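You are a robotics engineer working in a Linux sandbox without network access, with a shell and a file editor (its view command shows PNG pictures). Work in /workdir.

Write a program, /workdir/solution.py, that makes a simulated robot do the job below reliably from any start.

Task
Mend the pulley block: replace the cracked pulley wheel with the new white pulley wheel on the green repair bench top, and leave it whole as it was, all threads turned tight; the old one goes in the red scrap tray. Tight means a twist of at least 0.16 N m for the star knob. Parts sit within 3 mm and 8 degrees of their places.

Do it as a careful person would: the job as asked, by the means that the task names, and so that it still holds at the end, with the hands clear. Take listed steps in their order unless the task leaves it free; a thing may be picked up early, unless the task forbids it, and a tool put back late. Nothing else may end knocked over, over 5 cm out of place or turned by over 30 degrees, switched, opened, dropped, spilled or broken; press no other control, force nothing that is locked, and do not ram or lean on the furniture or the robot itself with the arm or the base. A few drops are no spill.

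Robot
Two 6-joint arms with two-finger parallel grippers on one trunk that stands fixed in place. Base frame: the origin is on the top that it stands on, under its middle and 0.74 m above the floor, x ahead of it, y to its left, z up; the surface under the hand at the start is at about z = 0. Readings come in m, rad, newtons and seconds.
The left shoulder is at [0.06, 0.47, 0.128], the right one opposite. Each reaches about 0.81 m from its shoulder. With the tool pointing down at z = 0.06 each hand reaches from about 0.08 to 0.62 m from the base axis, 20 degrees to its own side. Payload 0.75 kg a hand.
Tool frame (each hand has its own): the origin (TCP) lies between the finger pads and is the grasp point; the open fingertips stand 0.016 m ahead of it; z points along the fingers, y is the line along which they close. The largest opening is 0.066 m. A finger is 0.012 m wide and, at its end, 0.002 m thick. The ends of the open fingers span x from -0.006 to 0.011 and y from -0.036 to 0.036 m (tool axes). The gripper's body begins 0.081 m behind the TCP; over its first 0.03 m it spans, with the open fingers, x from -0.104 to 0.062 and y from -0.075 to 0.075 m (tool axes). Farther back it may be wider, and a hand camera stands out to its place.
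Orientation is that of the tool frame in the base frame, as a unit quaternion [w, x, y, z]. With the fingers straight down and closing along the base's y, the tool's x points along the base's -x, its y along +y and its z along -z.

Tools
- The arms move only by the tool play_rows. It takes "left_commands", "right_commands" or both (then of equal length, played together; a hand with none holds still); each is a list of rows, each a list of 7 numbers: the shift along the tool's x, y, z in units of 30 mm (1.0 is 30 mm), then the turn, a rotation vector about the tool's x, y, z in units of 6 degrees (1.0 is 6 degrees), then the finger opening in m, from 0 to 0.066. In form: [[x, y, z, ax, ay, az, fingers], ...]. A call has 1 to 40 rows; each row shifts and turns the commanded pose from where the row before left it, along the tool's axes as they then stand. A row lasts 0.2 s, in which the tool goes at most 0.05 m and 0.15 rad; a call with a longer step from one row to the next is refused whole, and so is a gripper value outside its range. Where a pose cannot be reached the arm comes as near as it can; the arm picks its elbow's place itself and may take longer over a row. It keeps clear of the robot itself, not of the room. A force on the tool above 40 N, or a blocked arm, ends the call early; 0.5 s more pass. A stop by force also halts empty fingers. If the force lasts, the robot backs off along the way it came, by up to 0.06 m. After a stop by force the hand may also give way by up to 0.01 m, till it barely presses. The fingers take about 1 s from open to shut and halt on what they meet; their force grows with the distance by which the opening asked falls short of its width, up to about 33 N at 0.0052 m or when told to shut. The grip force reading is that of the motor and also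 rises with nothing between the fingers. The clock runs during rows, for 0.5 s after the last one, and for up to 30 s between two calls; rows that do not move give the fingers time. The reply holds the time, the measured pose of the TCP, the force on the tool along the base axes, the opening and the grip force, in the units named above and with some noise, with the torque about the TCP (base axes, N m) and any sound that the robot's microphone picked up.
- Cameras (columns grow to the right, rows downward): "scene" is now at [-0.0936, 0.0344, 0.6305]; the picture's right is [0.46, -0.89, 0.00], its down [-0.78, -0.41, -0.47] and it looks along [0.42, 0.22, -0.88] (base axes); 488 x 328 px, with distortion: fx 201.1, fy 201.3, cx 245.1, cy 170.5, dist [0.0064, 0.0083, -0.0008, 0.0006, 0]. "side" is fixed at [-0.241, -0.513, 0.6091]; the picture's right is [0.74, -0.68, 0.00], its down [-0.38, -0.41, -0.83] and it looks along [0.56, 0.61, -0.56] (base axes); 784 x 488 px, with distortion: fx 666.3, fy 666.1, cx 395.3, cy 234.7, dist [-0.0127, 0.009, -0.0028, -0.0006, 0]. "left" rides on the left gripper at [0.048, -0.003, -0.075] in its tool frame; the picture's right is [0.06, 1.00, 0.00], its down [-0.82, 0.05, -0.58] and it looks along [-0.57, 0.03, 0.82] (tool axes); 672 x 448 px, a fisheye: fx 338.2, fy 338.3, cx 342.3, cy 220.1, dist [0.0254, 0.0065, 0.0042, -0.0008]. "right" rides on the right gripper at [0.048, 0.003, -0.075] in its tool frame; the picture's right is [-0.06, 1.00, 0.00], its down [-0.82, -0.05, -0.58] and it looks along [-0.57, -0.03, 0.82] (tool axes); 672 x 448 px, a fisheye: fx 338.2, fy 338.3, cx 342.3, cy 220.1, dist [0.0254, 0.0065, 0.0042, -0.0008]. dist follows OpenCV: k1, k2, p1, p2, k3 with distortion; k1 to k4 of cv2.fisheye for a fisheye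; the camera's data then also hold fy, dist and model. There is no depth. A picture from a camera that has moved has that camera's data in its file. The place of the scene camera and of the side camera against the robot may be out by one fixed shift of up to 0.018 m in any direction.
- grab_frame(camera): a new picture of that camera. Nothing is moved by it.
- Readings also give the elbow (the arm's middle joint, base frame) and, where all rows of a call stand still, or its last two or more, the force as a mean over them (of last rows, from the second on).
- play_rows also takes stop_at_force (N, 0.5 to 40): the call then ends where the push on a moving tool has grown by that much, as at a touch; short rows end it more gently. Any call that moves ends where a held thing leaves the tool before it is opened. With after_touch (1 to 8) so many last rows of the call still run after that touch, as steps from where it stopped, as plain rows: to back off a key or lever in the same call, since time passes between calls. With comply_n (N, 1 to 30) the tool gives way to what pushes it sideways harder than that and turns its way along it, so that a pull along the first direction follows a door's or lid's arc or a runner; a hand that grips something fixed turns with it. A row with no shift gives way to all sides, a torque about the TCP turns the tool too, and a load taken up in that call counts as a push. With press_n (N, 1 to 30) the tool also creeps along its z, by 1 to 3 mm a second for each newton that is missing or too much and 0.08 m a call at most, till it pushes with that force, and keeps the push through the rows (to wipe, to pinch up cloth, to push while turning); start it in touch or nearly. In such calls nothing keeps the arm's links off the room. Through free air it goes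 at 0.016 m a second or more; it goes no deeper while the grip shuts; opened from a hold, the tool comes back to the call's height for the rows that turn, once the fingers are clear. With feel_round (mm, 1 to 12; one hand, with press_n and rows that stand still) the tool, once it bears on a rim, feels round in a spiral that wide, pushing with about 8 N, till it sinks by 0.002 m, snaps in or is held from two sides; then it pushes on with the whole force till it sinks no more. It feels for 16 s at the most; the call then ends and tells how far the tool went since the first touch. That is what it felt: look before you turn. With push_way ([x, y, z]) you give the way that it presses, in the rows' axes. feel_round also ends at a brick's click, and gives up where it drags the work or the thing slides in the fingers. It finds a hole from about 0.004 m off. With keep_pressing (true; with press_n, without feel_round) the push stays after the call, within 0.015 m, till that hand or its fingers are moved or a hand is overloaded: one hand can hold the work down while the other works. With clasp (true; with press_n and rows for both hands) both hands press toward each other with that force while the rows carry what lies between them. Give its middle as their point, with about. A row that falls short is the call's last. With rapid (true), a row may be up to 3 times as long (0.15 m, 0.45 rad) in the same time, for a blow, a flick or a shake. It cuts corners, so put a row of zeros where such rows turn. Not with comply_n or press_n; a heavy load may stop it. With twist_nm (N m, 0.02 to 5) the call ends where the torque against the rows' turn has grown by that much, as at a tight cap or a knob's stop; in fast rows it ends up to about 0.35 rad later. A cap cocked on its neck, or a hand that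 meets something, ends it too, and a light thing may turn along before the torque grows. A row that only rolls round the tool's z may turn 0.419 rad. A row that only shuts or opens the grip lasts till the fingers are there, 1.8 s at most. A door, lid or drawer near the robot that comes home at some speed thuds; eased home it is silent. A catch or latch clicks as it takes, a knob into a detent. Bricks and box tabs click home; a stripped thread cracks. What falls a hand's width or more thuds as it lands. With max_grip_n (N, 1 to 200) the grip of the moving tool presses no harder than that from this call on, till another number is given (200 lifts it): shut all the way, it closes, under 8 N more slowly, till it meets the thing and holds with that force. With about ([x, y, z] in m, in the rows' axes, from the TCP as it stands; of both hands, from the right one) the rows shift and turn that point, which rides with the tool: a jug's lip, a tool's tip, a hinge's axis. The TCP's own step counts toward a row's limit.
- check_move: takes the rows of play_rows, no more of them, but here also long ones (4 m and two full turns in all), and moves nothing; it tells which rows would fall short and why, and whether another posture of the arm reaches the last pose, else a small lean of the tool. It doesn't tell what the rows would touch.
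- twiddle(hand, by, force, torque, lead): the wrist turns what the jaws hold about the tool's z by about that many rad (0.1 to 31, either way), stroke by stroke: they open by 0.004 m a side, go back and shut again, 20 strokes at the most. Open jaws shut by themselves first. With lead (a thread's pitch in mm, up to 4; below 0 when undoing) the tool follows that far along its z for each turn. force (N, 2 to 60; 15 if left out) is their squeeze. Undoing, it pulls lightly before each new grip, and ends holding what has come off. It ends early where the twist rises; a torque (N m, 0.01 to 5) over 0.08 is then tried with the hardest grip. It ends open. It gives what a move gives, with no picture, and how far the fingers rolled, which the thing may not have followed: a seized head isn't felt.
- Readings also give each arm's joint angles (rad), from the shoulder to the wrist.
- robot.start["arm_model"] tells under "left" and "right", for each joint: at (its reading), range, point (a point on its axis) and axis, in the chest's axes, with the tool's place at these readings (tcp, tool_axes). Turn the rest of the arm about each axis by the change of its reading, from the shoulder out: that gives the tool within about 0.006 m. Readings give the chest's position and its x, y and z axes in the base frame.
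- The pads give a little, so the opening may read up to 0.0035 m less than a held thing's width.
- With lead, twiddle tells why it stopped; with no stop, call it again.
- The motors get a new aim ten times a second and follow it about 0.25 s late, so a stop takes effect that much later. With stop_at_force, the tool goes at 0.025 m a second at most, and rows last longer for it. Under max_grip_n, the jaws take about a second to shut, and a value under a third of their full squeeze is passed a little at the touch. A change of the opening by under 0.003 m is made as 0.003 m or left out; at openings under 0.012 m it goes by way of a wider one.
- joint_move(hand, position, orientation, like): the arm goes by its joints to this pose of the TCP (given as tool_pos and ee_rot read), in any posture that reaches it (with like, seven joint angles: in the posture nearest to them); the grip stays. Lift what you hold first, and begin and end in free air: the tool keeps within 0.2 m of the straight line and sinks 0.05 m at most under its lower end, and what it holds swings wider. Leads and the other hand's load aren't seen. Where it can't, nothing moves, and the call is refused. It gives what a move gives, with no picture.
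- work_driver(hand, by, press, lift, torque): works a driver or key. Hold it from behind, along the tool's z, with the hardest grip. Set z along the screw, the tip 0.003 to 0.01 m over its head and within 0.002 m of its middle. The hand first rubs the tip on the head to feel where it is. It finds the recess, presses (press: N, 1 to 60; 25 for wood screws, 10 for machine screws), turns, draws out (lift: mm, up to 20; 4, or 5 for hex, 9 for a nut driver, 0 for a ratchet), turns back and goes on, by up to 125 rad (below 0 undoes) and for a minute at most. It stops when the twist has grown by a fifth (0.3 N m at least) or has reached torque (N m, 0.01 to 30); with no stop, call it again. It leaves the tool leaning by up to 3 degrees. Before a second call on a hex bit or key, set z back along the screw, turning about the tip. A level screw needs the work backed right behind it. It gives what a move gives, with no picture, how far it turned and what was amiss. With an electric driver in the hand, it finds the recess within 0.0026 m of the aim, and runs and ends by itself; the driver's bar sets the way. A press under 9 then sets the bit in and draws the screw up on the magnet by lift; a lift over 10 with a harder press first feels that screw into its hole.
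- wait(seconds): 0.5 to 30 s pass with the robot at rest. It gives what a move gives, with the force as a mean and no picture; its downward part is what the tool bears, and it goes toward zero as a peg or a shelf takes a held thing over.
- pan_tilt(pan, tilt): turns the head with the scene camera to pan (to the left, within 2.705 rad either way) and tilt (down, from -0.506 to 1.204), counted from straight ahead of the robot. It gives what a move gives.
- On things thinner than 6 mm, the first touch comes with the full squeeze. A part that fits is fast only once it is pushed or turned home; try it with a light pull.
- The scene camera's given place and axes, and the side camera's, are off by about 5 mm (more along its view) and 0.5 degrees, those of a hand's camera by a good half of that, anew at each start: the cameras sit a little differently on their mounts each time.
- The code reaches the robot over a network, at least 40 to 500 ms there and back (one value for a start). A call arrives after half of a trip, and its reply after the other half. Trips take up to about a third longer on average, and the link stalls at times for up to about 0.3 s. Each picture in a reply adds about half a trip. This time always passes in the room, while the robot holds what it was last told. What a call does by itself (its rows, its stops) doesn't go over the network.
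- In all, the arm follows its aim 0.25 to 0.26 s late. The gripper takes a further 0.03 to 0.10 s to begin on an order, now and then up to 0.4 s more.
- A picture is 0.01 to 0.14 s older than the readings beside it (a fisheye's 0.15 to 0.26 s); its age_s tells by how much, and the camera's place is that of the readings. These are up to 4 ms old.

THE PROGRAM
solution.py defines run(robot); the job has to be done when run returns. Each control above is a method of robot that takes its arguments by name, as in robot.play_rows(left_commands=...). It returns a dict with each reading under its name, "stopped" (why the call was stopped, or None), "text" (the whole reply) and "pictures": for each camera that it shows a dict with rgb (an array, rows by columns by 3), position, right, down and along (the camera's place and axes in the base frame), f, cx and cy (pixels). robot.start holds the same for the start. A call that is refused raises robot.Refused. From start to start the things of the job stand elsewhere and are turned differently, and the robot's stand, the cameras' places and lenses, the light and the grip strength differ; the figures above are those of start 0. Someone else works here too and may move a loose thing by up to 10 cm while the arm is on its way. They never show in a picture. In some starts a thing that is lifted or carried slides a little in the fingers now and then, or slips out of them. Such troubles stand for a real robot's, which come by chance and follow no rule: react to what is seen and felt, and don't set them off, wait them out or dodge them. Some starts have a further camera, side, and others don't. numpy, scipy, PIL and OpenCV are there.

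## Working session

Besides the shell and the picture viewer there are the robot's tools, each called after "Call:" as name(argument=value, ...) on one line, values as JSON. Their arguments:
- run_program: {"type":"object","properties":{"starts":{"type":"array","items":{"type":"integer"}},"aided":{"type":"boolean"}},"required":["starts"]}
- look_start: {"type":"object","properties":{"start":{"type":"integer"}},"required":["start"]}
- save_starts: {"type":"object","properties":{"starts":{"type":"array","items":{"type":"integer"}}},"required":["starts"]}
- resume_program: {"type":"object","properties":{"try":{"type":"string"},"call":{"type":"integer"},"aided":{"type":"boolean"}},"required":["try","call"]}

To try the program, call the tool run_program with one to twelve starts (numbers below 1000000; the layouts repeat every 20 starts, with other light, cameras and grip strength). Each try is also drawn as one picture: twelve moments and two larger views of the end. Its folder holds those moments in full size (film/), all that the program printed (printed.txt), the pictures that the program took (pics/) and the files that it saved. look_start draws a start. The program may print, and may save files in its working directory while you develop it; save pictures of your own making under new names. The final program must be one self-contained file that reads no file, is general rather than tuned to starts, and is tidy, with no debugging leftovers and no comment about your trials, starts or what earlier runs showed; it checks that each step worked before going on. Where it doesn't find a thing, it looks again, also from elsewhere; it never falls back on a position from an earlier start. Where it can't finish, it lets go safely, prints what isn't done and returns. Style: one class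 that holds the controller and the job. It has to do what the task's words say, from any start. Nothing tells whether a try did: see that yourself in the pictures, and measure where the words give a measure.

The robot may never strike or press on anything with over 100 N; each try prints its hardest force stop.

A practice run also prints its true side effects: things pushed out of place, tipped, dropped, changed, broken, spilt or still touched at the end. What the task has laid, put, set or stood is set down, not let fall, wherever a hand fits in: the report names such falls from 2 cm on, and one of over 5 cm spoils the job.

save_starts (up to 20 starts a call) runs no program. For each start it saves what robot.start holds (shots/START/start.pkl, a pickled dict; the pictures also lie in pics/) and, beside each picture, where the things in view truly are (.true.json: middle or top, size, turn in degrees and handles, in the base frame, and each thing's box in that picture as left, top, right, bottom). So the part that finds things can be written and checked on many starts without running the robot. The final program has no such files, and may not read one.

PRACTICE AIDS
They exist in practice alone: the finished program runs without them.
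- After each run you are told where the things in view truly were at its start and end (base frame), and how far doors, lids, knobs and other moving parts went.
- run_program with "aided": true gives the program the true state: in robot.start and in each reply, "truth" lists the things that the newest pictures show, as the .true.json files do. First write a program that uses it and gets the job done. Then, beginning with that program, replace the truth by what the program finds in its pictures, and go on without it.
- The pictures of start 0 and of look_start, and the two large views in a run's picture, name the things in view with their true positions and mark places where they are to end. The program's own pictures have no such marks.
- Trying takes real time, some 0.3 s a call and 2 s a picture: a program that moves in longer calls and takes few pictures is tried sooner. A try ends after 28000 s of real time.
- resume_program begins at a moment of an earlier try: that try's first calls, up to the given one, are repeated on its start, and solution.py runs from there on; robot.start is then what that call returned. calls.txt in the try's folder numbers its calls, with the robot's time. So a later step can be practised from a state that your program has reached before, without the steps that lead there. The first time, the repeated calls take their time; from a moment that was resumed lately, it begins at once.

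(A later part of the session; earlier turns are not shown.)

```bash
cd /workdir && cp dev/job_v14.py solution.py && for d in runs/050_*; do echo "== $d"; grep -E "DROP|LOST|FOUND|FAILED|stray room|picked stray|stands|dragged" $d/log.txt | cut -c1-110 | tr -s ' '; done
```

```text
== runs/050_*grep: runs/050_*/log.txt: No such file or directory
```

```bash
cd /workdir; for d in runs/051_*; do echo "== $d: $(grep -E 'FOUND|FAILED' $d/log.txt | awk '{printf "%s(%s) ", $3, $0}' | sed -E 's/\(\s*[0-9]+ FOUND [a-z ]*\[([^]]*)\][^F]*?\)/[\1]/g' | tr -s ' ' | cut -c1-10)"; grep -E "FOUND" $d/log.txt | tr -s ' ' | cut -c1-50 | tr '\n' ';'; echo; done | grep -v "^==" ; grep -n "FREE HANDS" runs/051_start422/log.txt | head -6; awk '$1>=20 && $1<=125' runs/051_start422/log.txt | tr -s ' ' | cut -c1-150 | head -70
```

```text
 153 FOUND washer [172.85 218.9 0.16] [([167, 223,; 223 FOUND spacer [137.89 314.66 -0.06] []; 279 FOUND spacer [138.55 315.09 0.05] []; 329 FOUND new wheel [116.51 101.7 -1.22] []; 395 FOUND spacer [137.05 315.72 -0.08] [];
 205 FOUND spacer [ 69.57 307.13 -0.19] [([65, 310; 305 FOUND spacer [ 66.74 305.09 -0.06] [([-1, 46,; 361 FOUND new wheel [-142.71 143.81 -0.41] [([-1,; 382 FOUND new wheel [-144.07 7.66 -1.18] [([-1, 4; 445 FOUND spacer [ 65.55 306.61 -0.1 ] [([-1, 46,;
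 175 FOUND spacer [ 78.16 344.36 -0.16] [([-9, 43,; 224 FOUND spacer [ 79.98 341.49 -0.15] [([-10, 43; 296 FOUND new wheel [ 79.75 338.71 -1.49] [([-9, ; 356 FOUND spacer [-64.75 -56.02 -0.16] [([-10, 43;
 140 FOUND washer [ 78.11 319.44 -0.16] [([81, 321; 219 FOUND spacer [100.53 415.16 -0.2 ] [([4, 44, ; 271 FOUND spacer [100.26 411.92 -0.23] [([4, 44, ; 425 FOUND spacer [ 99.57 413.7 -0.11] [([102, 415;
 188 FOUND spacer [172.11 305.9 -0.13] [([164, 306; 295 FOUND spacer [173.88 307.46 -0.2 ] [([-7, 45,; 368 FOUND new wheel [ 89.23 279.77 -1.14] [([-8, ; 533 FOUND spacer [ 89.42 280.8 -0.1 ] [([-7, 44, ;
 140 FOUND washer [113.48 -66.51 -0.17] [([-168, -; 205 FOUND spacer [-138.47 -32.41 -0.24] [([11, 39; 252 FOUND spacer [-139.46 -27.88 -0.23] [([11, 40; 340 FOUND spacer [-116.2 -7.18 -0.15] [([11, 40, ;
59:  117 FREE HANDS
62:  122 FREE HANDS
65:  127 FREE HANDS
68:  132 FREE HANDS
71:  138 FREE HANDS
89:  178 FREE HANDS
 21 block left True [ 0.18 0.54 1.33 -0.06 -2.54 -0.03]
 23 block left True [-0.07 -0.1 0.04 1.59 -0.51 0.13]
 25 block left True [ 0.39 0.08 0.01 -0.08 0.97 -0.34]
 25 CHECKPOINT 0 prepare [] clock 57.9 wall 82
 27 locate knob True [ -0.34 -42.73 70.91] change [-0.34 0.37 -0.09 1.23] [0.54, 0.95]
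 33 stroke -5.10 True turns 5.24 off [0.43 0.12 1.84] w 0.0349 Fz 3.0 Tz -0.03
 35 stroke -5.24 True turns 4.41 off [ 0.15 -1.75 1.18] w 0.0349 Fz 0.0 Tz -0.06
 37 stroke -5.25 True turns 3.58 off [ 0.48 -0.11 1.57] w 0.0349 Fz 0.9 Tz -0.06
 39 stroke -5.24 True turns 2.75 off [ 0.07 -0.69 1.06] w 0.0349 Fz 1.1 Tz -0.07
 41 stroke -5.25 True turns 1.91 off [0.44 0.51 1.52] w 0.0349 Fz -0.2 Tz -0.07
 43 stroke -5.24 True turns 1.08 off [0.19 0.02 1.57] w 0.0349 Fz 0.0 Tz -0.02
 45 stroke -5.25 True turns 0.25 off [-0.05 -0.7 1.93] w 0.0349 Fz 0.1 Tz -0.05
 47 stroke -5.25 True turns -0.59 off [ 0.14 -0.56 0.88] w 0.0349 Fz -0.4 Tz -0.05
 48 gripped knob [-0.67 0. 24.51] tcp [ -0.21 -43.33 104.59] w 0.0347 F [0.2, 0.3, 0.0] q6 2.61
 49 pull error 0.7 F -0.8
 49 fast False
 52 held knob [ 0.66 -0.01 24.55] change [ -1.33 -0.01 -0.04 -0. 1.78 -22.18] foot [ 67.81 160.09 40.25] [0.78, 0.85]
 54 LOWER left knob z0 5.0>5.8/2N -1.8>0.8/11N
 54 set down 0.8 tcp [ 66.09 160.41 25.36] w 0.0347 F [-1.3, 0.6, 11.0] q6 0.79
 58 locate knob True [ 65.16 159.54 0.45] change [-0.19 -0.87 0.45 -0.09] [0.76]
 58 CHECKPOINT 1 lay_aside ['knob'] clock 153.9 wall 261
 60 locate knob True [-0.26 43.02 71.32] change [-0.26 -0.08 0.32 3.57] [0.92]
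 64 stroke -5.19 True turns 5.23 off [-0.39 -0.97 1.45] w 0.0347 Fz -0.6 Tz -0.04
 66 stroke -5.25 True turns 4.39 off [-0.11 -0.21 2.18] w 0.0347 Fz 1.2 Tz -0.04
 68 stroke -5.25 True turns 3.56 off [-0.07 -0.76 2.25] w 0.0349 Fz 1.2 Tz -0.01
 70 stroke -5.25 True turns 2.73 off [-0.19 -0.85 2.39] w 0.0349 Fz 2.8 Tz -0.02
 72 stroke -5.24 True turns 1.90 off [-0.02 -0.99 2.5 ] w 0.0349 Fz 1.5 Tz -0.01
 74 stroke -5.25 True turns 1.06 off [ 0.03 -0.83 2.27] w 0.0349 Fz 4.1 Tz -0.06
 76 stroke -5.26 True turns 0.23 off [ 0.04 -0.53 2.06] w 0.0349 Fz 1.4 Tz -0.06
 78 stroke -5.25 True turns -0.60 off [-0.19 -0.94 1.38] w 0.0349 Fz 0.8 Tz -0.04
 79 gripped knob [-1.09 0. 25.1 ] tcp [ -0.37 42.08 105.18] w 0.0346 F [1.3, 0.4, 0.0] q6 2.59
 80 pull error -1.3 F -3.6
 80 fast False
 83 held knob [ 0.48 0.03 24.58] change [-1.57 0.03 0.52 -0. 4.18 -6.4 ] foot [-53.91 172.76 42.02] [0.77, 0.87]
 85 LOWER left knob z0 5.0>6.0/2N -2.0>1.4/17N
 85 set down 1.4 tcp [-54.81 172.4 25.98] w 0.0346 F [-2.9, 1.8, 17.4] q6 -0.53
 89 locate knob True [-54.64 171.75 1.07] change [ 0.14 -0.85 1.07 -6.2 ] [0.85]
 89 CHECKPOINT 2 lay_aside ['knob'] clock 248.9 wall 497
 91 plate [-0.03 -0.2 -0. ] [0.62]
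 95 gripped washer [ 3.78 0. 17.43] tcp [ -0.98 -47.11 79.43] w 0.0251 F [-0.2, 1.4, -0.9] q6 -0.39
 98 held washer [ 4.26 0.06 17.54] change [-0.48 0.06 -0.11 -0. -0.27 -0. ] foot [-185.58 104.78 41.75] [0.74, 0.42]
 98 NOT BARE
 100 held washer [ 4.25 0.06 17.44] change [ 0.02 0. 0.11 -0. 0.92 0. ] foot [-111.65 223.41 41.75] [0.99]
 102 LOWER left washer z0 5.0>8.0/2N -2.5>0.7/24N
 102 set down 0.7 tcp [-114.41 215.08 18.16] w 0.0251 F [-1.7, 3.3, 24.5] q6 -0.39
 106 locate washer True [-114.29 218.95 0.41] change [ 0.03 -0.22 0.41 0. ] [0.88]
 106 CHECKPOINT 3 lay_aside ['washer'] clock 277.1 wall 562
 108 plate [-0.37 -0.7 -3.13] [0.72]
 113 gripped washer [ 4.62 0. 18.86] tcp [-1.19 37.87 80.88] w 0.0249 F [2.5, -2.8, 0.6] q6 -0.48
 116 held washer [ 4.56 0.03 18.73] change [0.06 0.03 0.13 0. 0.29 0. ] foot [-171.96 185.64 40.17] [0.67, 0.71]
 117 LOWER left washer z0
 117 FREE HANDS
 120 held washer [ 2.19 0.03 18.63] change [ 2.38 -0. 0.1 0. -341.52 0. ] foot [-174.47 182.85 39.15] [0.52, 0.74]
 122 LOWER left washer z0 5.0>5.6/9N
 122 FREE HANDS
 125 held washer [ 2.19 0.03 18.63] change [ 0. 0. 0. 0. -0. -0.] foot [-175.1 184.58 41.35] [0.44, 0.67]
```

```bash
cd /workdir && ls && cmp solution.py dev/job_v14.py && echo same14; cmp job.py dev/job_v15.py && echo same15; wc job.py; awk '$1>=110 && $1<=145' runs/051_start422/log.txt | cut -c1-220
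```

```text
__pycache__
dev
frozen
job.py
mont.py
pics
runs
shots
solution.py
start0
view
same14
same15
 1923 12261 99522 job.py
  113 gripped washer [ 4.62  0.   18.86] tcp [-1.19 37.87 80.88] w 0.0249 F [2.5, -2.8, 0.6] q6 -0.48
  116 held washer [ 4.56  0.03 18.73] change [0.06 0.03 0.13 0.   0.29 0.  ] foot [-171.96  185.64   40.17] [0.67, 0.71]
  117 LOWER left washer z0
  117 FREE HANDS
  120 held washer [ 2.19  0.03 18.63] change [   2.38   -0.      0.1     0.   -341.52    0.  ] foot [-174.47  182.85   39.15] [0.52, 0.74]
  122 LOWER left washer z0 5.0>5.6/9N
  122 FREE HANDS
  125 held washer [ 2.19  0.03 18.63] change [ 0.  0.  0.  0. -0. -0.] foot [-175.1   184.58   41.35] [0.44, 0.67]
  127 LOWER left washer z0 5.0>6.6/9N
  127 FREE HANDS
  130 held washer [ 2.19  0.03 18.63] change [ 0.  0.  0.  0. -0. -0.] foot [-174.07  184.6    40.78] [0.38, 0.55]
  132 LOWER left washer z0 5.0>6.6/8N
  132 FREE HANDS
  135 held washer [ 3.35  0.48 22.77] change [-2.48  0.44 -3.51 -0.   -0.09 -0.  ] foot [-173.91  186.64   37.01] [0.48, 0.47]
  138 LOWER left washer z0 5.0>6.3/6N -2.3>3.3/30N
  138 FREE HANDS
  141 held washer [ 3.35  0.48 22.77] change [-0.  0. -0.  0.  0.  0.] foot [-173.09  185.36   35.18] [0.42, 0.54]
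  144 held washer [ 3.35  0.48 22.77] change [-0.  0. -0.  0.  0.  0.] foot [-172.46  184.09    3.5 ] [0.43, 0.42]
  144 LOWER left washer z0 5.0>4.1/-1N -0.1>3.5/19N
  144 set down 3.5 tcp [-173.15  173.34   23.84] w 0.0249 F [1.8, 0.6, 18.8] q6 -0.06
```

```bash
cd /workdir && sed -n 1,420p job.py
```

```text
"""Mends the pulley block: takes it apart, swaps the cracked wheel and builds it up again.

Lengths are in metres and angles in radians. The world frame is the block's own: its origin lies on the bench
under the block's middle, y runs along the block and z points up. Poses are 4x4 matrices.
"""
from contextlib import suppress
from types import SimpleNamespace

import cv2
import numpy as np
from numpy.linalg import inv, norm, solve
from scipy.ndimage import distance_transform_edt, gaussian_filter1d, maximum_filter1d
from scipy.spatial import KDTree
from scipy.spatial.transform import Rotation

JOINTS = [0, 1, 3, 4, 5, 6]
# How far a joint's command lies from its reading while the joint falls, and while it rises.
LEADS = np.array([[-3, -26, -15, -2, -3, -4], [3, -3, -2, 2, 3, 4]]) * 1e-3
OPEN = 0.066
TIP = 0.016
PAD_X = 0.004
AXLE_Y = 0.0431
AXLE_TOP = 0.082
TRAY_FLOOR = 0.004
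LOBE = np.pi / 3
STROKE = 5 * LOBE
# The knobs' thread: advance for each radian, and the turn from catching to seating.
LEAD = 0.0015 / (2 * np.pi)
THREAD = 6.05 * 2 * np.pi
TIGHT = 0.3
# How far the hand can lean just above the bench.
LEAN = 0.61
MAP_CELL, MAP_HALF = 0.006, 0.55
NUDGES = 0.0015 * np.array([(0, 0), (0, 1), (0, -1), (1, 0), (-1, 0)])
# Each material's colour, and how far it strays in yellowness, greenness and log brightness.
COLOURS = dict(
    bench=((95, 126, 110), (0.09, 0.075, 0.35)), lime=((145, 160, 24), (0.35, 0.2, 0.3)),
    cradle=((62, 62, 70), (0.12, 0.08, 0.15)), black=((52, 52, 56), (0.12, 0.08, 0.15)),
    white=((220, 220, 218), (0.1, 0.08, 0.09)), brown=((128, 108, 66), (0.14, 0.11, 0.2)),
    brass=((135, 107, 32), (0.25, 0.15, 0.3)), steel=((170, 170, 175), (0.12, 0.07, 0.2)),
    red=((185, 50, 50), (0.25, 0.35, 0.3)))
MATERIALS = list(COLOURS)
# The colours that a material may be taken for in light and shade.
GUISES = {**{material: {material} for material in MATERIALS}, 'black': {'black', 'cradle'},
          'cradle': {'black', 'cradle'}, 'white': {'white', 'steel'}, 'steel': {'black', 'cradle', 'steel', 'white'}}
# The colours of the glints and reflections on brass.
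SHEEN = {'white', 'brown', 'lime'}


def pose(shift=(0, 0, 0), turn=(0, 0, 0)):
    T = np.eye(4)
    T[:3, :3] = cv2.Rodrigues(np.array(turn, float))[0]
    T[:3, 3] = shift
    return T


def twist(T):
    return np.r_[T[:3, 3], Rotation.from_matrix(T[:3, :3]).as_rotvec()]


def apply(T, points):
    return points @ T[:3, :3].T + T[:3, 3]


def downward(place, yaw):
    """Pose of a tool that points straight down."""
    return pose(place, (0, 0, yaw)) @ np.diag([-1.0, 1, -1, 1])


def raised(T, height):
    return pose((0, 0, height)) @ T


def heading(T):
    """Yaw of a part, or of a tool that points down."""
    return np.arctan2(-T[0, 1], T[1, 1])


def wrapped(angle):
    return (angle + np.pi) % (2 * np.pi) - np.pi


def gap(A, B):
    """Shift and turn, along the world's axes, that take pose B to pose A."""
    return np.r_[A[:3, 3] - B[:3, 3], Rotation.from_matrix(A[:3, :3] @ B[:3, :3].T).as_rotvec()]


def jacobian(f, x, step=1e-6):
    r = f(x)
    return r, np.array([(f(x + e) - r) / step for e in np.eye(len(x)) * step]).T


def camera_pose(pic):
    T = pose(pic['position'])
    T[:3, :3] = Rotation.from_matrix(np.array([pic['right'], pic['down'], pic['along']]).T).as_matrix()
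    return T


def project(pic, P):
    """Pixels of points given in the camera's frame."""
    d = pic['dist']
    if pic['model'] == 'fisheye':
        r = np.hypot(P[..., 0], P[..., 1]) + 1e-12
        t = np.arctan2(r, P[..., 2])
        t2 = t * t
        s = t * (1 + t2 * (d[0] + t2 * (d[1] + t2 * (d[2] + t2 * d[3])))) / r
        x, y = P[..., 0] * s, P[..., 1] * s
    else:
        a, b = P[..., 0] / P[..., 2], P[..., 1] / P[..., 2]
        r2 = a * a + b * b
        s = 1 + r2 * (d[0] + r2 * (d[1] + r2 * d[4]))
        x = a * s + 2 * d[2] * a * b + d[3] * (r2 + 2 * a * a)
        y = b * s + d[2] * (r2 + 2 * b * b) + 2 * d[3] * a * b
    return np.stack([pic['f'] * x + pic['cx'], pic['fy'] * y + pic['cy']], -1)


def rays(pic, pixels):
    """Unit rays, in the camera's frame, through these pixels."""
    K = np.array([[pic['f'], 0, pic['cx']], [0, pic['fy'], pic['cy']], [0, 0, 1]])
    undo = cv2.fisheye.undistortPoints if pic['model'] == 'fisheye' else cv2.undistortPoints
    xy = undo(np.asarray(pixels, float).reshape(-1, 1, 2), K, np.array(pic['dist'], float)).reshape(-1, 2)
    D = np.c_[xy, np.ones(len(xy))]
    return D / norm(D, axis=1)[:, None]


def sample(image, pixels):
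    grid = pixels.reshape(len(pixels), -1, 2).astype(np.float32)
    values = cv2.remap(image, grid, None, cv2.INTER_LINEAR, borderMode=cv2.BORDER_REPLICATE)
    return values.reshape(*pixels.shape[:-1], -1)


def tint(rgb):
    """Colour as yellowness, greenness and log brightness."""
    rgb = np.asarray(rgb, np.float32)
    level = rgb.mean(-1) + 20
    return np.stack([(rgb[..., 1] - rgb[..., 2]) / level, (rgb[..., 1] - rgb[..., 0]) / level,
                     0.35 * np.log(level)], -1)


TINTS = tint([colour for colour, _ in COLOURS.values()])


def looks_like(pic, material):
    """The pixels that have this material's colour."""
    return (((pic['tint'] - TINTS[MATERIALS.index(material)]) / COLOURS[material][1]) ** 2).sum(-1) < 4.5


def taken_for(tints, materials):
    """Which of these tints lie nearer to one of these materials' than to any other's."""
    nearest = norm((tints[..., None, :] - TINTS) / [0.2, 0.1, 0.2], axis=-1).argmin(-1)
    return np.isin(MATERIALS, list(materials))[nearest]


def opened(mask, size):
    """A mask without what is narrower than this."""
    return cv2.morphologyEx(mask.astype(np.uint8), cv2.MORPH_OPEN, np.ones((size, size))) > 0


def widened(mask, size):
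    return cv2.dilate(mask.astype(np.uint8), np.ones((size, size))) > 0


def balanced(pic):
    """The picture with its colour cast and exposure evened out on the bench's green."""
    rgb = pic['rgb'].astype(np.float32)
    green = (abs(tint(cv2.blur(rgb, (3, 3)))[..., :2] - [0.12, 0.27]) < [0.2, 0.14]).all(-1)
    if green.mean() > 0.03:
        rgb *= COLOURS['bench'][0] / np.median(rgb[green], 0)
    smooth = cv2.GaussianBlur(np.sqrt(rgb), (0, 0), 1.3)
    slopes = np.dstack([cv2.Sobel(smooth, -1, 1, 0, scale=1 / 8), cv2.Sobel(smooth, -1, 0, 1, scale=1 / 8)])
    return dict(pic, rgb=rgb, tint=tint(cv2.GaussianBlur(rgb, (0, 0), 0.7)), slopes=slopes)


def viewed(pic, camera, hidden, solids):
    """A picture with its camera's pose, the pixels that the robot hides, and the solids that stand in the way."""
    return SimpleNamespace(pic=pic, camera=camera, hidden=hidden, solids=solids)


def solid(kind, a, b, z0, z1, material, at=(0, 0, 0), edges=True, hole=0.0, bulge=0.0):
    """A box of half sides a and b, a cylinder of radius a, or a star whose six lobes stand out from radius a
    by b; from height z0 to z1. A flat one stands for an edge, which may be rounded with the radius bulge."""
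    return SimpleNamespace(kind=kind, a=a, b=b, z0=z0, z1=z1, material=MATERIALS.index(material), T=pose(at),
                           edges=edges, hole=hole, bulge=bulge)


def placed(T, solids):
    return [SimpleNamespace(**{**vars(s), 'T': T @ s.T}) for s in solids]


def rings(material, *circles, at=(0, 0, 0)):
    """Round edges, each given by its radius and height."""
    return [solid('cyl', radius, 0, z, z, material, at) for radius, z in circles]


def grown(s, margin):
    return SimpleNamespace(**{**vars(s), 'a': s.a + margin, 'b': s.b + margin * (s.kind == 'box')})


def wheel_shape(material):
    return rings(material, (0.0295, 0.0013), (0.0294, 0.0165), (0.0111, 0.0177), (0.0086, 0.0177)) + [
        solid('cyl', 0.029, 0, 0.0013, 0.0023, material, edges=False),
        solid('cyl', 0.023, 0, 0.002, 0.016, material, edges=False),
        solid('cyl', 0.0111, 0, 0.016, 0.0175, 'steel', edges=False, hole=0.005),
        solid('cyl', 0.0292, 0, 0.0155, 0.0164, material, edges=False, hole=0.0125)]


def collar_shape(material, radius):
    return rings(material, (radius, 0.0003), (radius - 0.0004, 0.008), (0.0061, 0.008)) + [
        solid('cyl', radius - 0.0004, 0, 0, 0.0079, material, edges=False, hole=0.0061)]


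SHAPES = dict(
    knob=[*rings('black', (0.0105, 0)), solid('cyl', 0.0105, 0, 0, 0.014, 'black'),
          solid('star', 0.0195, 0.0013, 0.0202, 0.0202, 'black', bulge=0.0105),
          solid('star', 0.0169, 0.0013, 0.0272, 0.0272, 'black'),
          solid('star', 0.0165, 0.0013, 0.014, 0.027, 'black', edges=False),
          solid('star', 0.0188, 0.0013, 0.0182, 0.0212, 'black', edges=False)],
    cover=[solid('cyl', 0.0061, 0, 0.008, 0.008, 'lime', (x, 0, 0)) for x in (-AXLE_Y, AXLE_Y)]
    + [solid('box', 0.09, 0.016, 0.0002, 0.008, 'lime')],
    washer=collar_shape('steel', 0.013), spacer=collar_shape('brass', 0.01),
    wheel=wheel_shape('white'), cracked=wheel_shape('brown'),
    tray=[solid('box', 0.0625, 0.0625, 0.032, 0.032, 'red'),
          solid('box', 0.06, 0.06, 0, TRAY_FLOOR, 'red', edges=False)]
    + [solid('box', a, b, 0, 0.0318, 'red', (x, y, 0), False) for k in (-0.061, 0.061)
       for a, b, x, y in ((0.0015, 0.0625, k, 0), (0.0625, 0.0015, 0, k))],
    plate=[solid('box', 0.0179, 0.0899, 0.018, 0.0196, 'lime')])
CRADLE = [solid('box', 0.0302, 0.1022, 0, 0.0116, 'cradle'), solid('box', 0.0265, 0.0985, 0.0116, 0.018, 'cradle')]
for _end in (-1, 1):
    CRADLE += [solid('box', 0.0112, 0.0093, 0, 0.0047, 'cradle', (0, 0.115 * _end, 0)),
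               solid('cyl', 0.0045, 0, 0.0047, 0.006, 'white', (0, 0.115 * _end, 0), False)]
    SHAPES['plate'] += [solid('cyl', 0.004, 0, 0.02, 0.054, 'steel', (0, 0.081 * _end, 0), False),
                        solid('cyl', 0.01, 0, 0.02, 0.028, 'brass', (0, AXLE_Y * _end, 0), False),
                        solid('cyl', 0.0049, 0, 0.028, 0.081, 'steel', (0, AXLE_Y * _end, 0)),
                        *rings('steel', (0.0041, AXLE_TOP), (0.005, 0.0811), at=(0, AXLE_Y * _end, 0))]
FACES = {kind: solids[-1] for kind, solids in SHAPES.items()}
FACES['knob'] = solid('star', 0.019, 0.0013, 0, 0.026, 'black')
FACES['tray'] = solid('box', 0.0625, 0.0625, 0, 0.026, 'red')
# Plain bodies for the parts' silhouettes from any side; the last solid of each is the widest.
BODIES = {kind: [SimpleNamespace(**{**vars(face), 'z0': 0, 'hole': 0})] for kind, face in FACES.items()}
BODIES['knob'] = [solid('cyl', radius, 0, z0, z1, 'black')
                  for radius, z0, z1 in ((0.0105, 0, 0.014), (0.0175, 0.014, 0.027), (0.0197, 0.0165, 0.024))]
# The tilts, in degrees, at which a part comes to rest on a level face.
RESTS = {**dict.fromkeys(FACES, (0, 90)), 'knob': (0, 61, 90, 180), 'tray': (0,)}
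FINGERTIPS = [solid('box', 0.0052, OPEN / 2, TIP, TIP, 'black', (PAD_X, 0, 0))]
YAW_SEARCH = dict(knob=(LOBE / 2, 0.075), cover=(0.06, 0.012), tray=(0.06, 0.02))


def grip_on(opening, width, height=0.018, offset=PAD_X, symmetry=np.pi / 12):
    """How a part is taken: across its own y, the TCP this high over its foot and this far off its axis."""
    return SimpleNamespace(opening=opening, width=width, symmetry=symmetry,
                           tool=downward((0, 0, height), 0) @ pose((-offset, 0, 0)))


GRIPS = dict(knob=grip_on(0.05, 0.0347, 0.024, 0, np.pi / 3), washer=grip_on(0.042, 0.0252, 0.0185),
             cover=grip_on(0.048, 0.0312, symmetry=np.pi), spacer=grip_on(0.036, 0.0192),
             wheel=grip_on(OPEN, 0.0562), cracked=grip_on(OPEN, 0.0562))


def cast(solids, origin, D):
    """Distance to, and index of, the first solid on each ray; index -1 is the bench."""
    with np.errstate(all='ignore'):
        best = np.where(D[:, 2] < 0, -origin[2] / D[:, 2], 9.0)
        who = np.full(len(D), -1)
        for i, s in enumerate(solids):
            o, d = (origin - s.T[:3, 3]) @ s.T[:3, :3], D @ s.T[:3, :3]
            slabs = [(2, s.z0, s.z1)] + ([(0, -s.a, s.a), (1, -s.b, s.b)] if s.kind == 'box' else [])
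            near, far = -np.inf, np.inf
            for k, low, high in slabs:
                t0, t1 = (low - o[k]) / d[:, k], (high - o[k]) / d[:, k]
                near, far = np.maximum(near, np.minimum(t0, t1)), np.minimum(far, np.maximum(t0, t1))
            if s.kind == 'star':
                levels = (np.linspace(s.z0, s.z1, 4)[:, None] - o[2]) / d[:, 2]
                near = np.where(covers(s, o + levels[..., None] * d), levels, np.inf).min(0)
                far = near + 1e-4
            elif s.kind == 'cyl':
                A, B = d[:, 0] ** 2 + d[:, 1] ** 2, d[:, :2] @ o[:2]
                root = np.sqrt(B * B - A * (o[:2] @ o[:2] - s.a ** 2))
                near, far = np.maximum(near, (-B - root) / A), np.minimum(far, (-B + root) / A)
            hit = (near < far) & (near > 0) & (near < best)
            best = np.where(hit, near, best)
            who[hit] = i
    return best, who


def shadow(pic, camera, solids):
    """The pixels that these solids cover."""
    rows, columns = pic['rgb'].shape[:2]
    grid = np.mgrid[1.5:rows:4, 1.5:columns:4][::-1]
    who = cast(solids, camera[:3, 3], rays(pic, grid.reshape(2, -1).T) @ camera[:3, :3].T)[1]
    return np.kron(who.reshape(grid.shape[1:]) >= 0, np.ones((4, 4), bool))[:rows, :columns]


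def outline(s, eye, step=0.0015):
    """Points on a solid's edges as seen from the eye, and the edges' directions there: a box's twelve edges
    but the short ones, the rim of a flat round solid, or the two sides of a tall one."""
    o = (eye - s.T[:3, 3]) @ s.T[:3, :3]
    if s.kind != 'box' and s.z0 == s.z1:
        angle = np.linspace(0, 2 * np.pi, max(30, int(6.28 * s.a / step)), endpoint=False)
        slope = np.arctan((s.a - o[0] * np.cos(angle) - o[1] * np.sin(angle)) / (o[2] - s.z1)).clip(-0.7, 0.7)
        radius, z = s.a + s.bulge * (np.cos(slope) - 1), s.z1 + s.bulge * np.sin(slope)
        rim, ahead = (np.c_[(radius + s.b * np.cos(6 * t))[:, None] * np.c_[np.cos(t), np.sin(t)], z]
                      for t in (angle, angle + 1e-4))
        return apply(s.T, rim), (ahead - rim) / norm(ahead - rim, axis=1)[:, None] @ s.T[:3, :3].T
    if s.kind == 'box':
        corners = np.array([(-1, -1), (1, -1), (1, 1), (-1, 1)]) * [s.a, s.b]
        lines = [((*corners[k - 1], z), (*corners[k], z)) for k in range(4) for z in {s.z0, s.z1}]
    else:
        sides = np.arctan2(o[1], o[0]) + np.array([-1, 1]) * np.arccos(min(s.a / np.hypot(*o[:2]), 1))
        corners, lines = s.a * np.c_[np.cos(sides), np.sin(sides)], []
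    lines += [((*c, s.z0), (*c, s.z1)) for c in corners if s.z1 - s.z0 > 0.005]
    points, tangents = [], []
    for start, end in np.array(lines):
        length = norm(end - start)
        along = np.linspace(0.002, length - 0.002, max(2, int(length / (1.3 * step))))[:, None]
        points.append(start + along * (end - start) / length)
        tangents.append(np.tile((end - start) / length, (len(along), 1)))
    return apply(s.T, np.vstack(points)), np.vstack(tangents) @ s.T[:3, :3].T


def normals(pic, camera, points, tangents):
    """Pixels of edge points, and the edges' normals in the picture."""
    into = inv(camera)
    pixels = project(pic, apply(into, points))
    along = project(pic, apply(into, points + 1e-4 * tangents)) - pixels
    return pixels, along[:, ::-1] * [1, -1] / (norm(along, axis=1)[:, None] + 1e-12)


def profiles(pic, pixels, normal, offsets):
    """The picture's colours across edge points."""
    across = pixels[:, None, None] + offsets[None, :, None, None] * normal[:, None, None]
    along = np.array([-1.5, 0, 1.5])[None, None, :, None] * (normal[:, ::-1] * [1, -1])[:, None, None]
    return sample(pic['rgb'].astype(np.float32), across + along).mean(2)


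def refine_edge(colours, offsets, index):
    """Offset of the steepest colour step near each index, and whether there is one."""
    row = np.arange(len(index))
    step = colours[row, index + 5] - colours[row, index - 5]
    slope = gaussian_filter1d(np.einsum('nsk,nk->ns', colours, step), 1.5, axis=1, order=1)
    peak = np.where(abs(np.arange(len(offsets)) - index[:, None]) <= 4, slope, -1e9).argmax(1)
    a, b, c = slope[row, peak - 1], slope[row, peak], slope[row, peak + 1]
    return offsets[peak] + 0.25 * (a - c) / np.minimum(a - 2 * b + c, -1e-6), (b >= a) & (b >= c)


def match_edges(pic, camera, solids, wanted, reach, hidden):
    """Finds in the picture the visible edges of the solids with the wanted indices."""
    eye = camera[:3, 3]
    found = [(*outline(solids[i], eye), i) for i in wanted if solids[i].edges]
    points, tangents = np.vstack([f[0] for f in found]), np.vstack([f[1] for f in found])
    owner = np.concatenate([np.full(len(f[0]), f[2]) for f in found])
    pixels, normal = normals(pic, camera, points, tangents)
    keep = inside(pixels, hidden)
    if keep.sum() < 8:
        return None
    points, owner, pixels, normal = points[keep], owner[keep], pixels[keep], normal[keep]
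    beside = pixels + np.array([-2.5, -0.3, 0.3, 2.5])[:, None, None] * normal
    depth, who = (v.reshape(4, -1) for v in cast(solids, eye, rays(pic, beside) @ camera[:3, :3].T))
    material = np.array([s.material for s in solids] + [0])[who]
    distance = norm(points - eye, axis=1)
    keep = ((who[1:3] == owner) & (abs(depth[1:3] - distance) < 0.003)).any(0) & (depth[1:3].min(0) > distance - 0.003)
    keep &= (material[0] == material[1]) & (material[1] != material[2]) & (material[2] == material[3])
    if keep.sum() < 8:
        return None
    points, pixels, normal = points[keep], pixels[keep], normal[keep]
    before, after = TINTS[material[1, keep]][:, None], TINTS[material[2, keep]][:, None]
    offsets = np.arange(-reach - 4, reach + 4.01, 0.5)
    colours = profiles(pic, pixels, normal, offsets)
    tints, step = tint(colours), after - before
    rise = 7 * gaussian_filter1d((tints * step).sum(2) / (step * step).sum(2), 2.0, axis=1, order=1)
    odd = sum(norm((np.roll(tints, k, 1) - t) * [1, 1, 0.5], axis=2) for k, t in ((6, before), (-6, after)))
    score = np.minimum(rise, 0.8) * np.exp(-0.5 * (offsets / (reach + 1)) ** 2 - (odd / 0.9) ** 2) + 1e-3 * rise
    score[:, :8] = score[:, -8:] = -1
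    offset, good = refine_edge(colours, offsets, score.argmax(1))
    good &= score.max(1) > 0.12
    return SimpleNamespace(points=points[good], normal=normal[good], tried=len(points),
                           pixels=(pixels + offset[:, None] * normal)[good])


def misfit(pic, camera, points, edges):
    return ((project(pic, apply(inv(camera), points)) - edges.pixels) * edges.normal).sum(1)


def robust_step(residuals, x, prior, scale):
    """Gauss-Newton steps on edge residuals; gives the parameters, their information and the residuals."""
    for _ in range(4):
        r, J = jacobian(residuals, x)
        weight = 1.3 / (1 + (r / scale) ** 2)
        information = J.T @ (J * weight[:, None])
        x = x - solve(information + prior, J.T @ (weight * r) + prior @ x)
    return x, information, residuals(x)


def inside(pixels, hidden):
    """Which pixels lie in the picture and are not hidden."""
    size = np.array(hidden.shape[::-1])
    column, row = np.moveaxis(pixels.clip(0, size - 1).astype(int), -1, 0)
    return ((pixels > 4) & (pixels < size - 5)).all(-1) & ~hidden[row, column]


def rims(own, others, eye):
    """The points on the edges of these solids that the eye can see, and the edges' directions there."""
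    points, tangents = map(np.vstack, zip(*(outline(s, eye) for s in own if s.edges)))
    distance = norm(points - eye, axis=1)
    seen = cast(own + others, eye, (points - eye) / distance[:, None])[0] > distance - 0.0008
    return points[seen], tangents[seen]


def edge_scores(view, solids, T, poses):
    """How much of their outline the solids show in the picture at each of these poses near T."""
    points, tangents = rims(solids, placed(inv(T), view.solids), apply(inv(T), view.camera[:3, 3]))
    if len(points) < 10:
        return np.zeros(len(poses))
    step = 1 + len(points) // 120
    into = inv(view.camera) @ poses
    pixels, ahead = (project(view.pic, np.einsum('gjk,nk->gnj', into[:, :3, :3], p[::step]) + into[:, None, :3, 3])
                     for p in (points, points + 1e-4 * tangents))
    along = (ahead - pixels) / (norm(ahead - pixels, axis=-1, keepdims=True) + 1e-12)
    slopes = np.stack([sample(view.pic['slopes'][..., k:k + 3], pixels) for k in (0, 3)], -1)
    across, lengthwise = (norm(np.einsum('gnck,gnk->gnc', slopes, way), axis=-1)
                          for way in (along[..., ::-1] * [1, -1], along))
```

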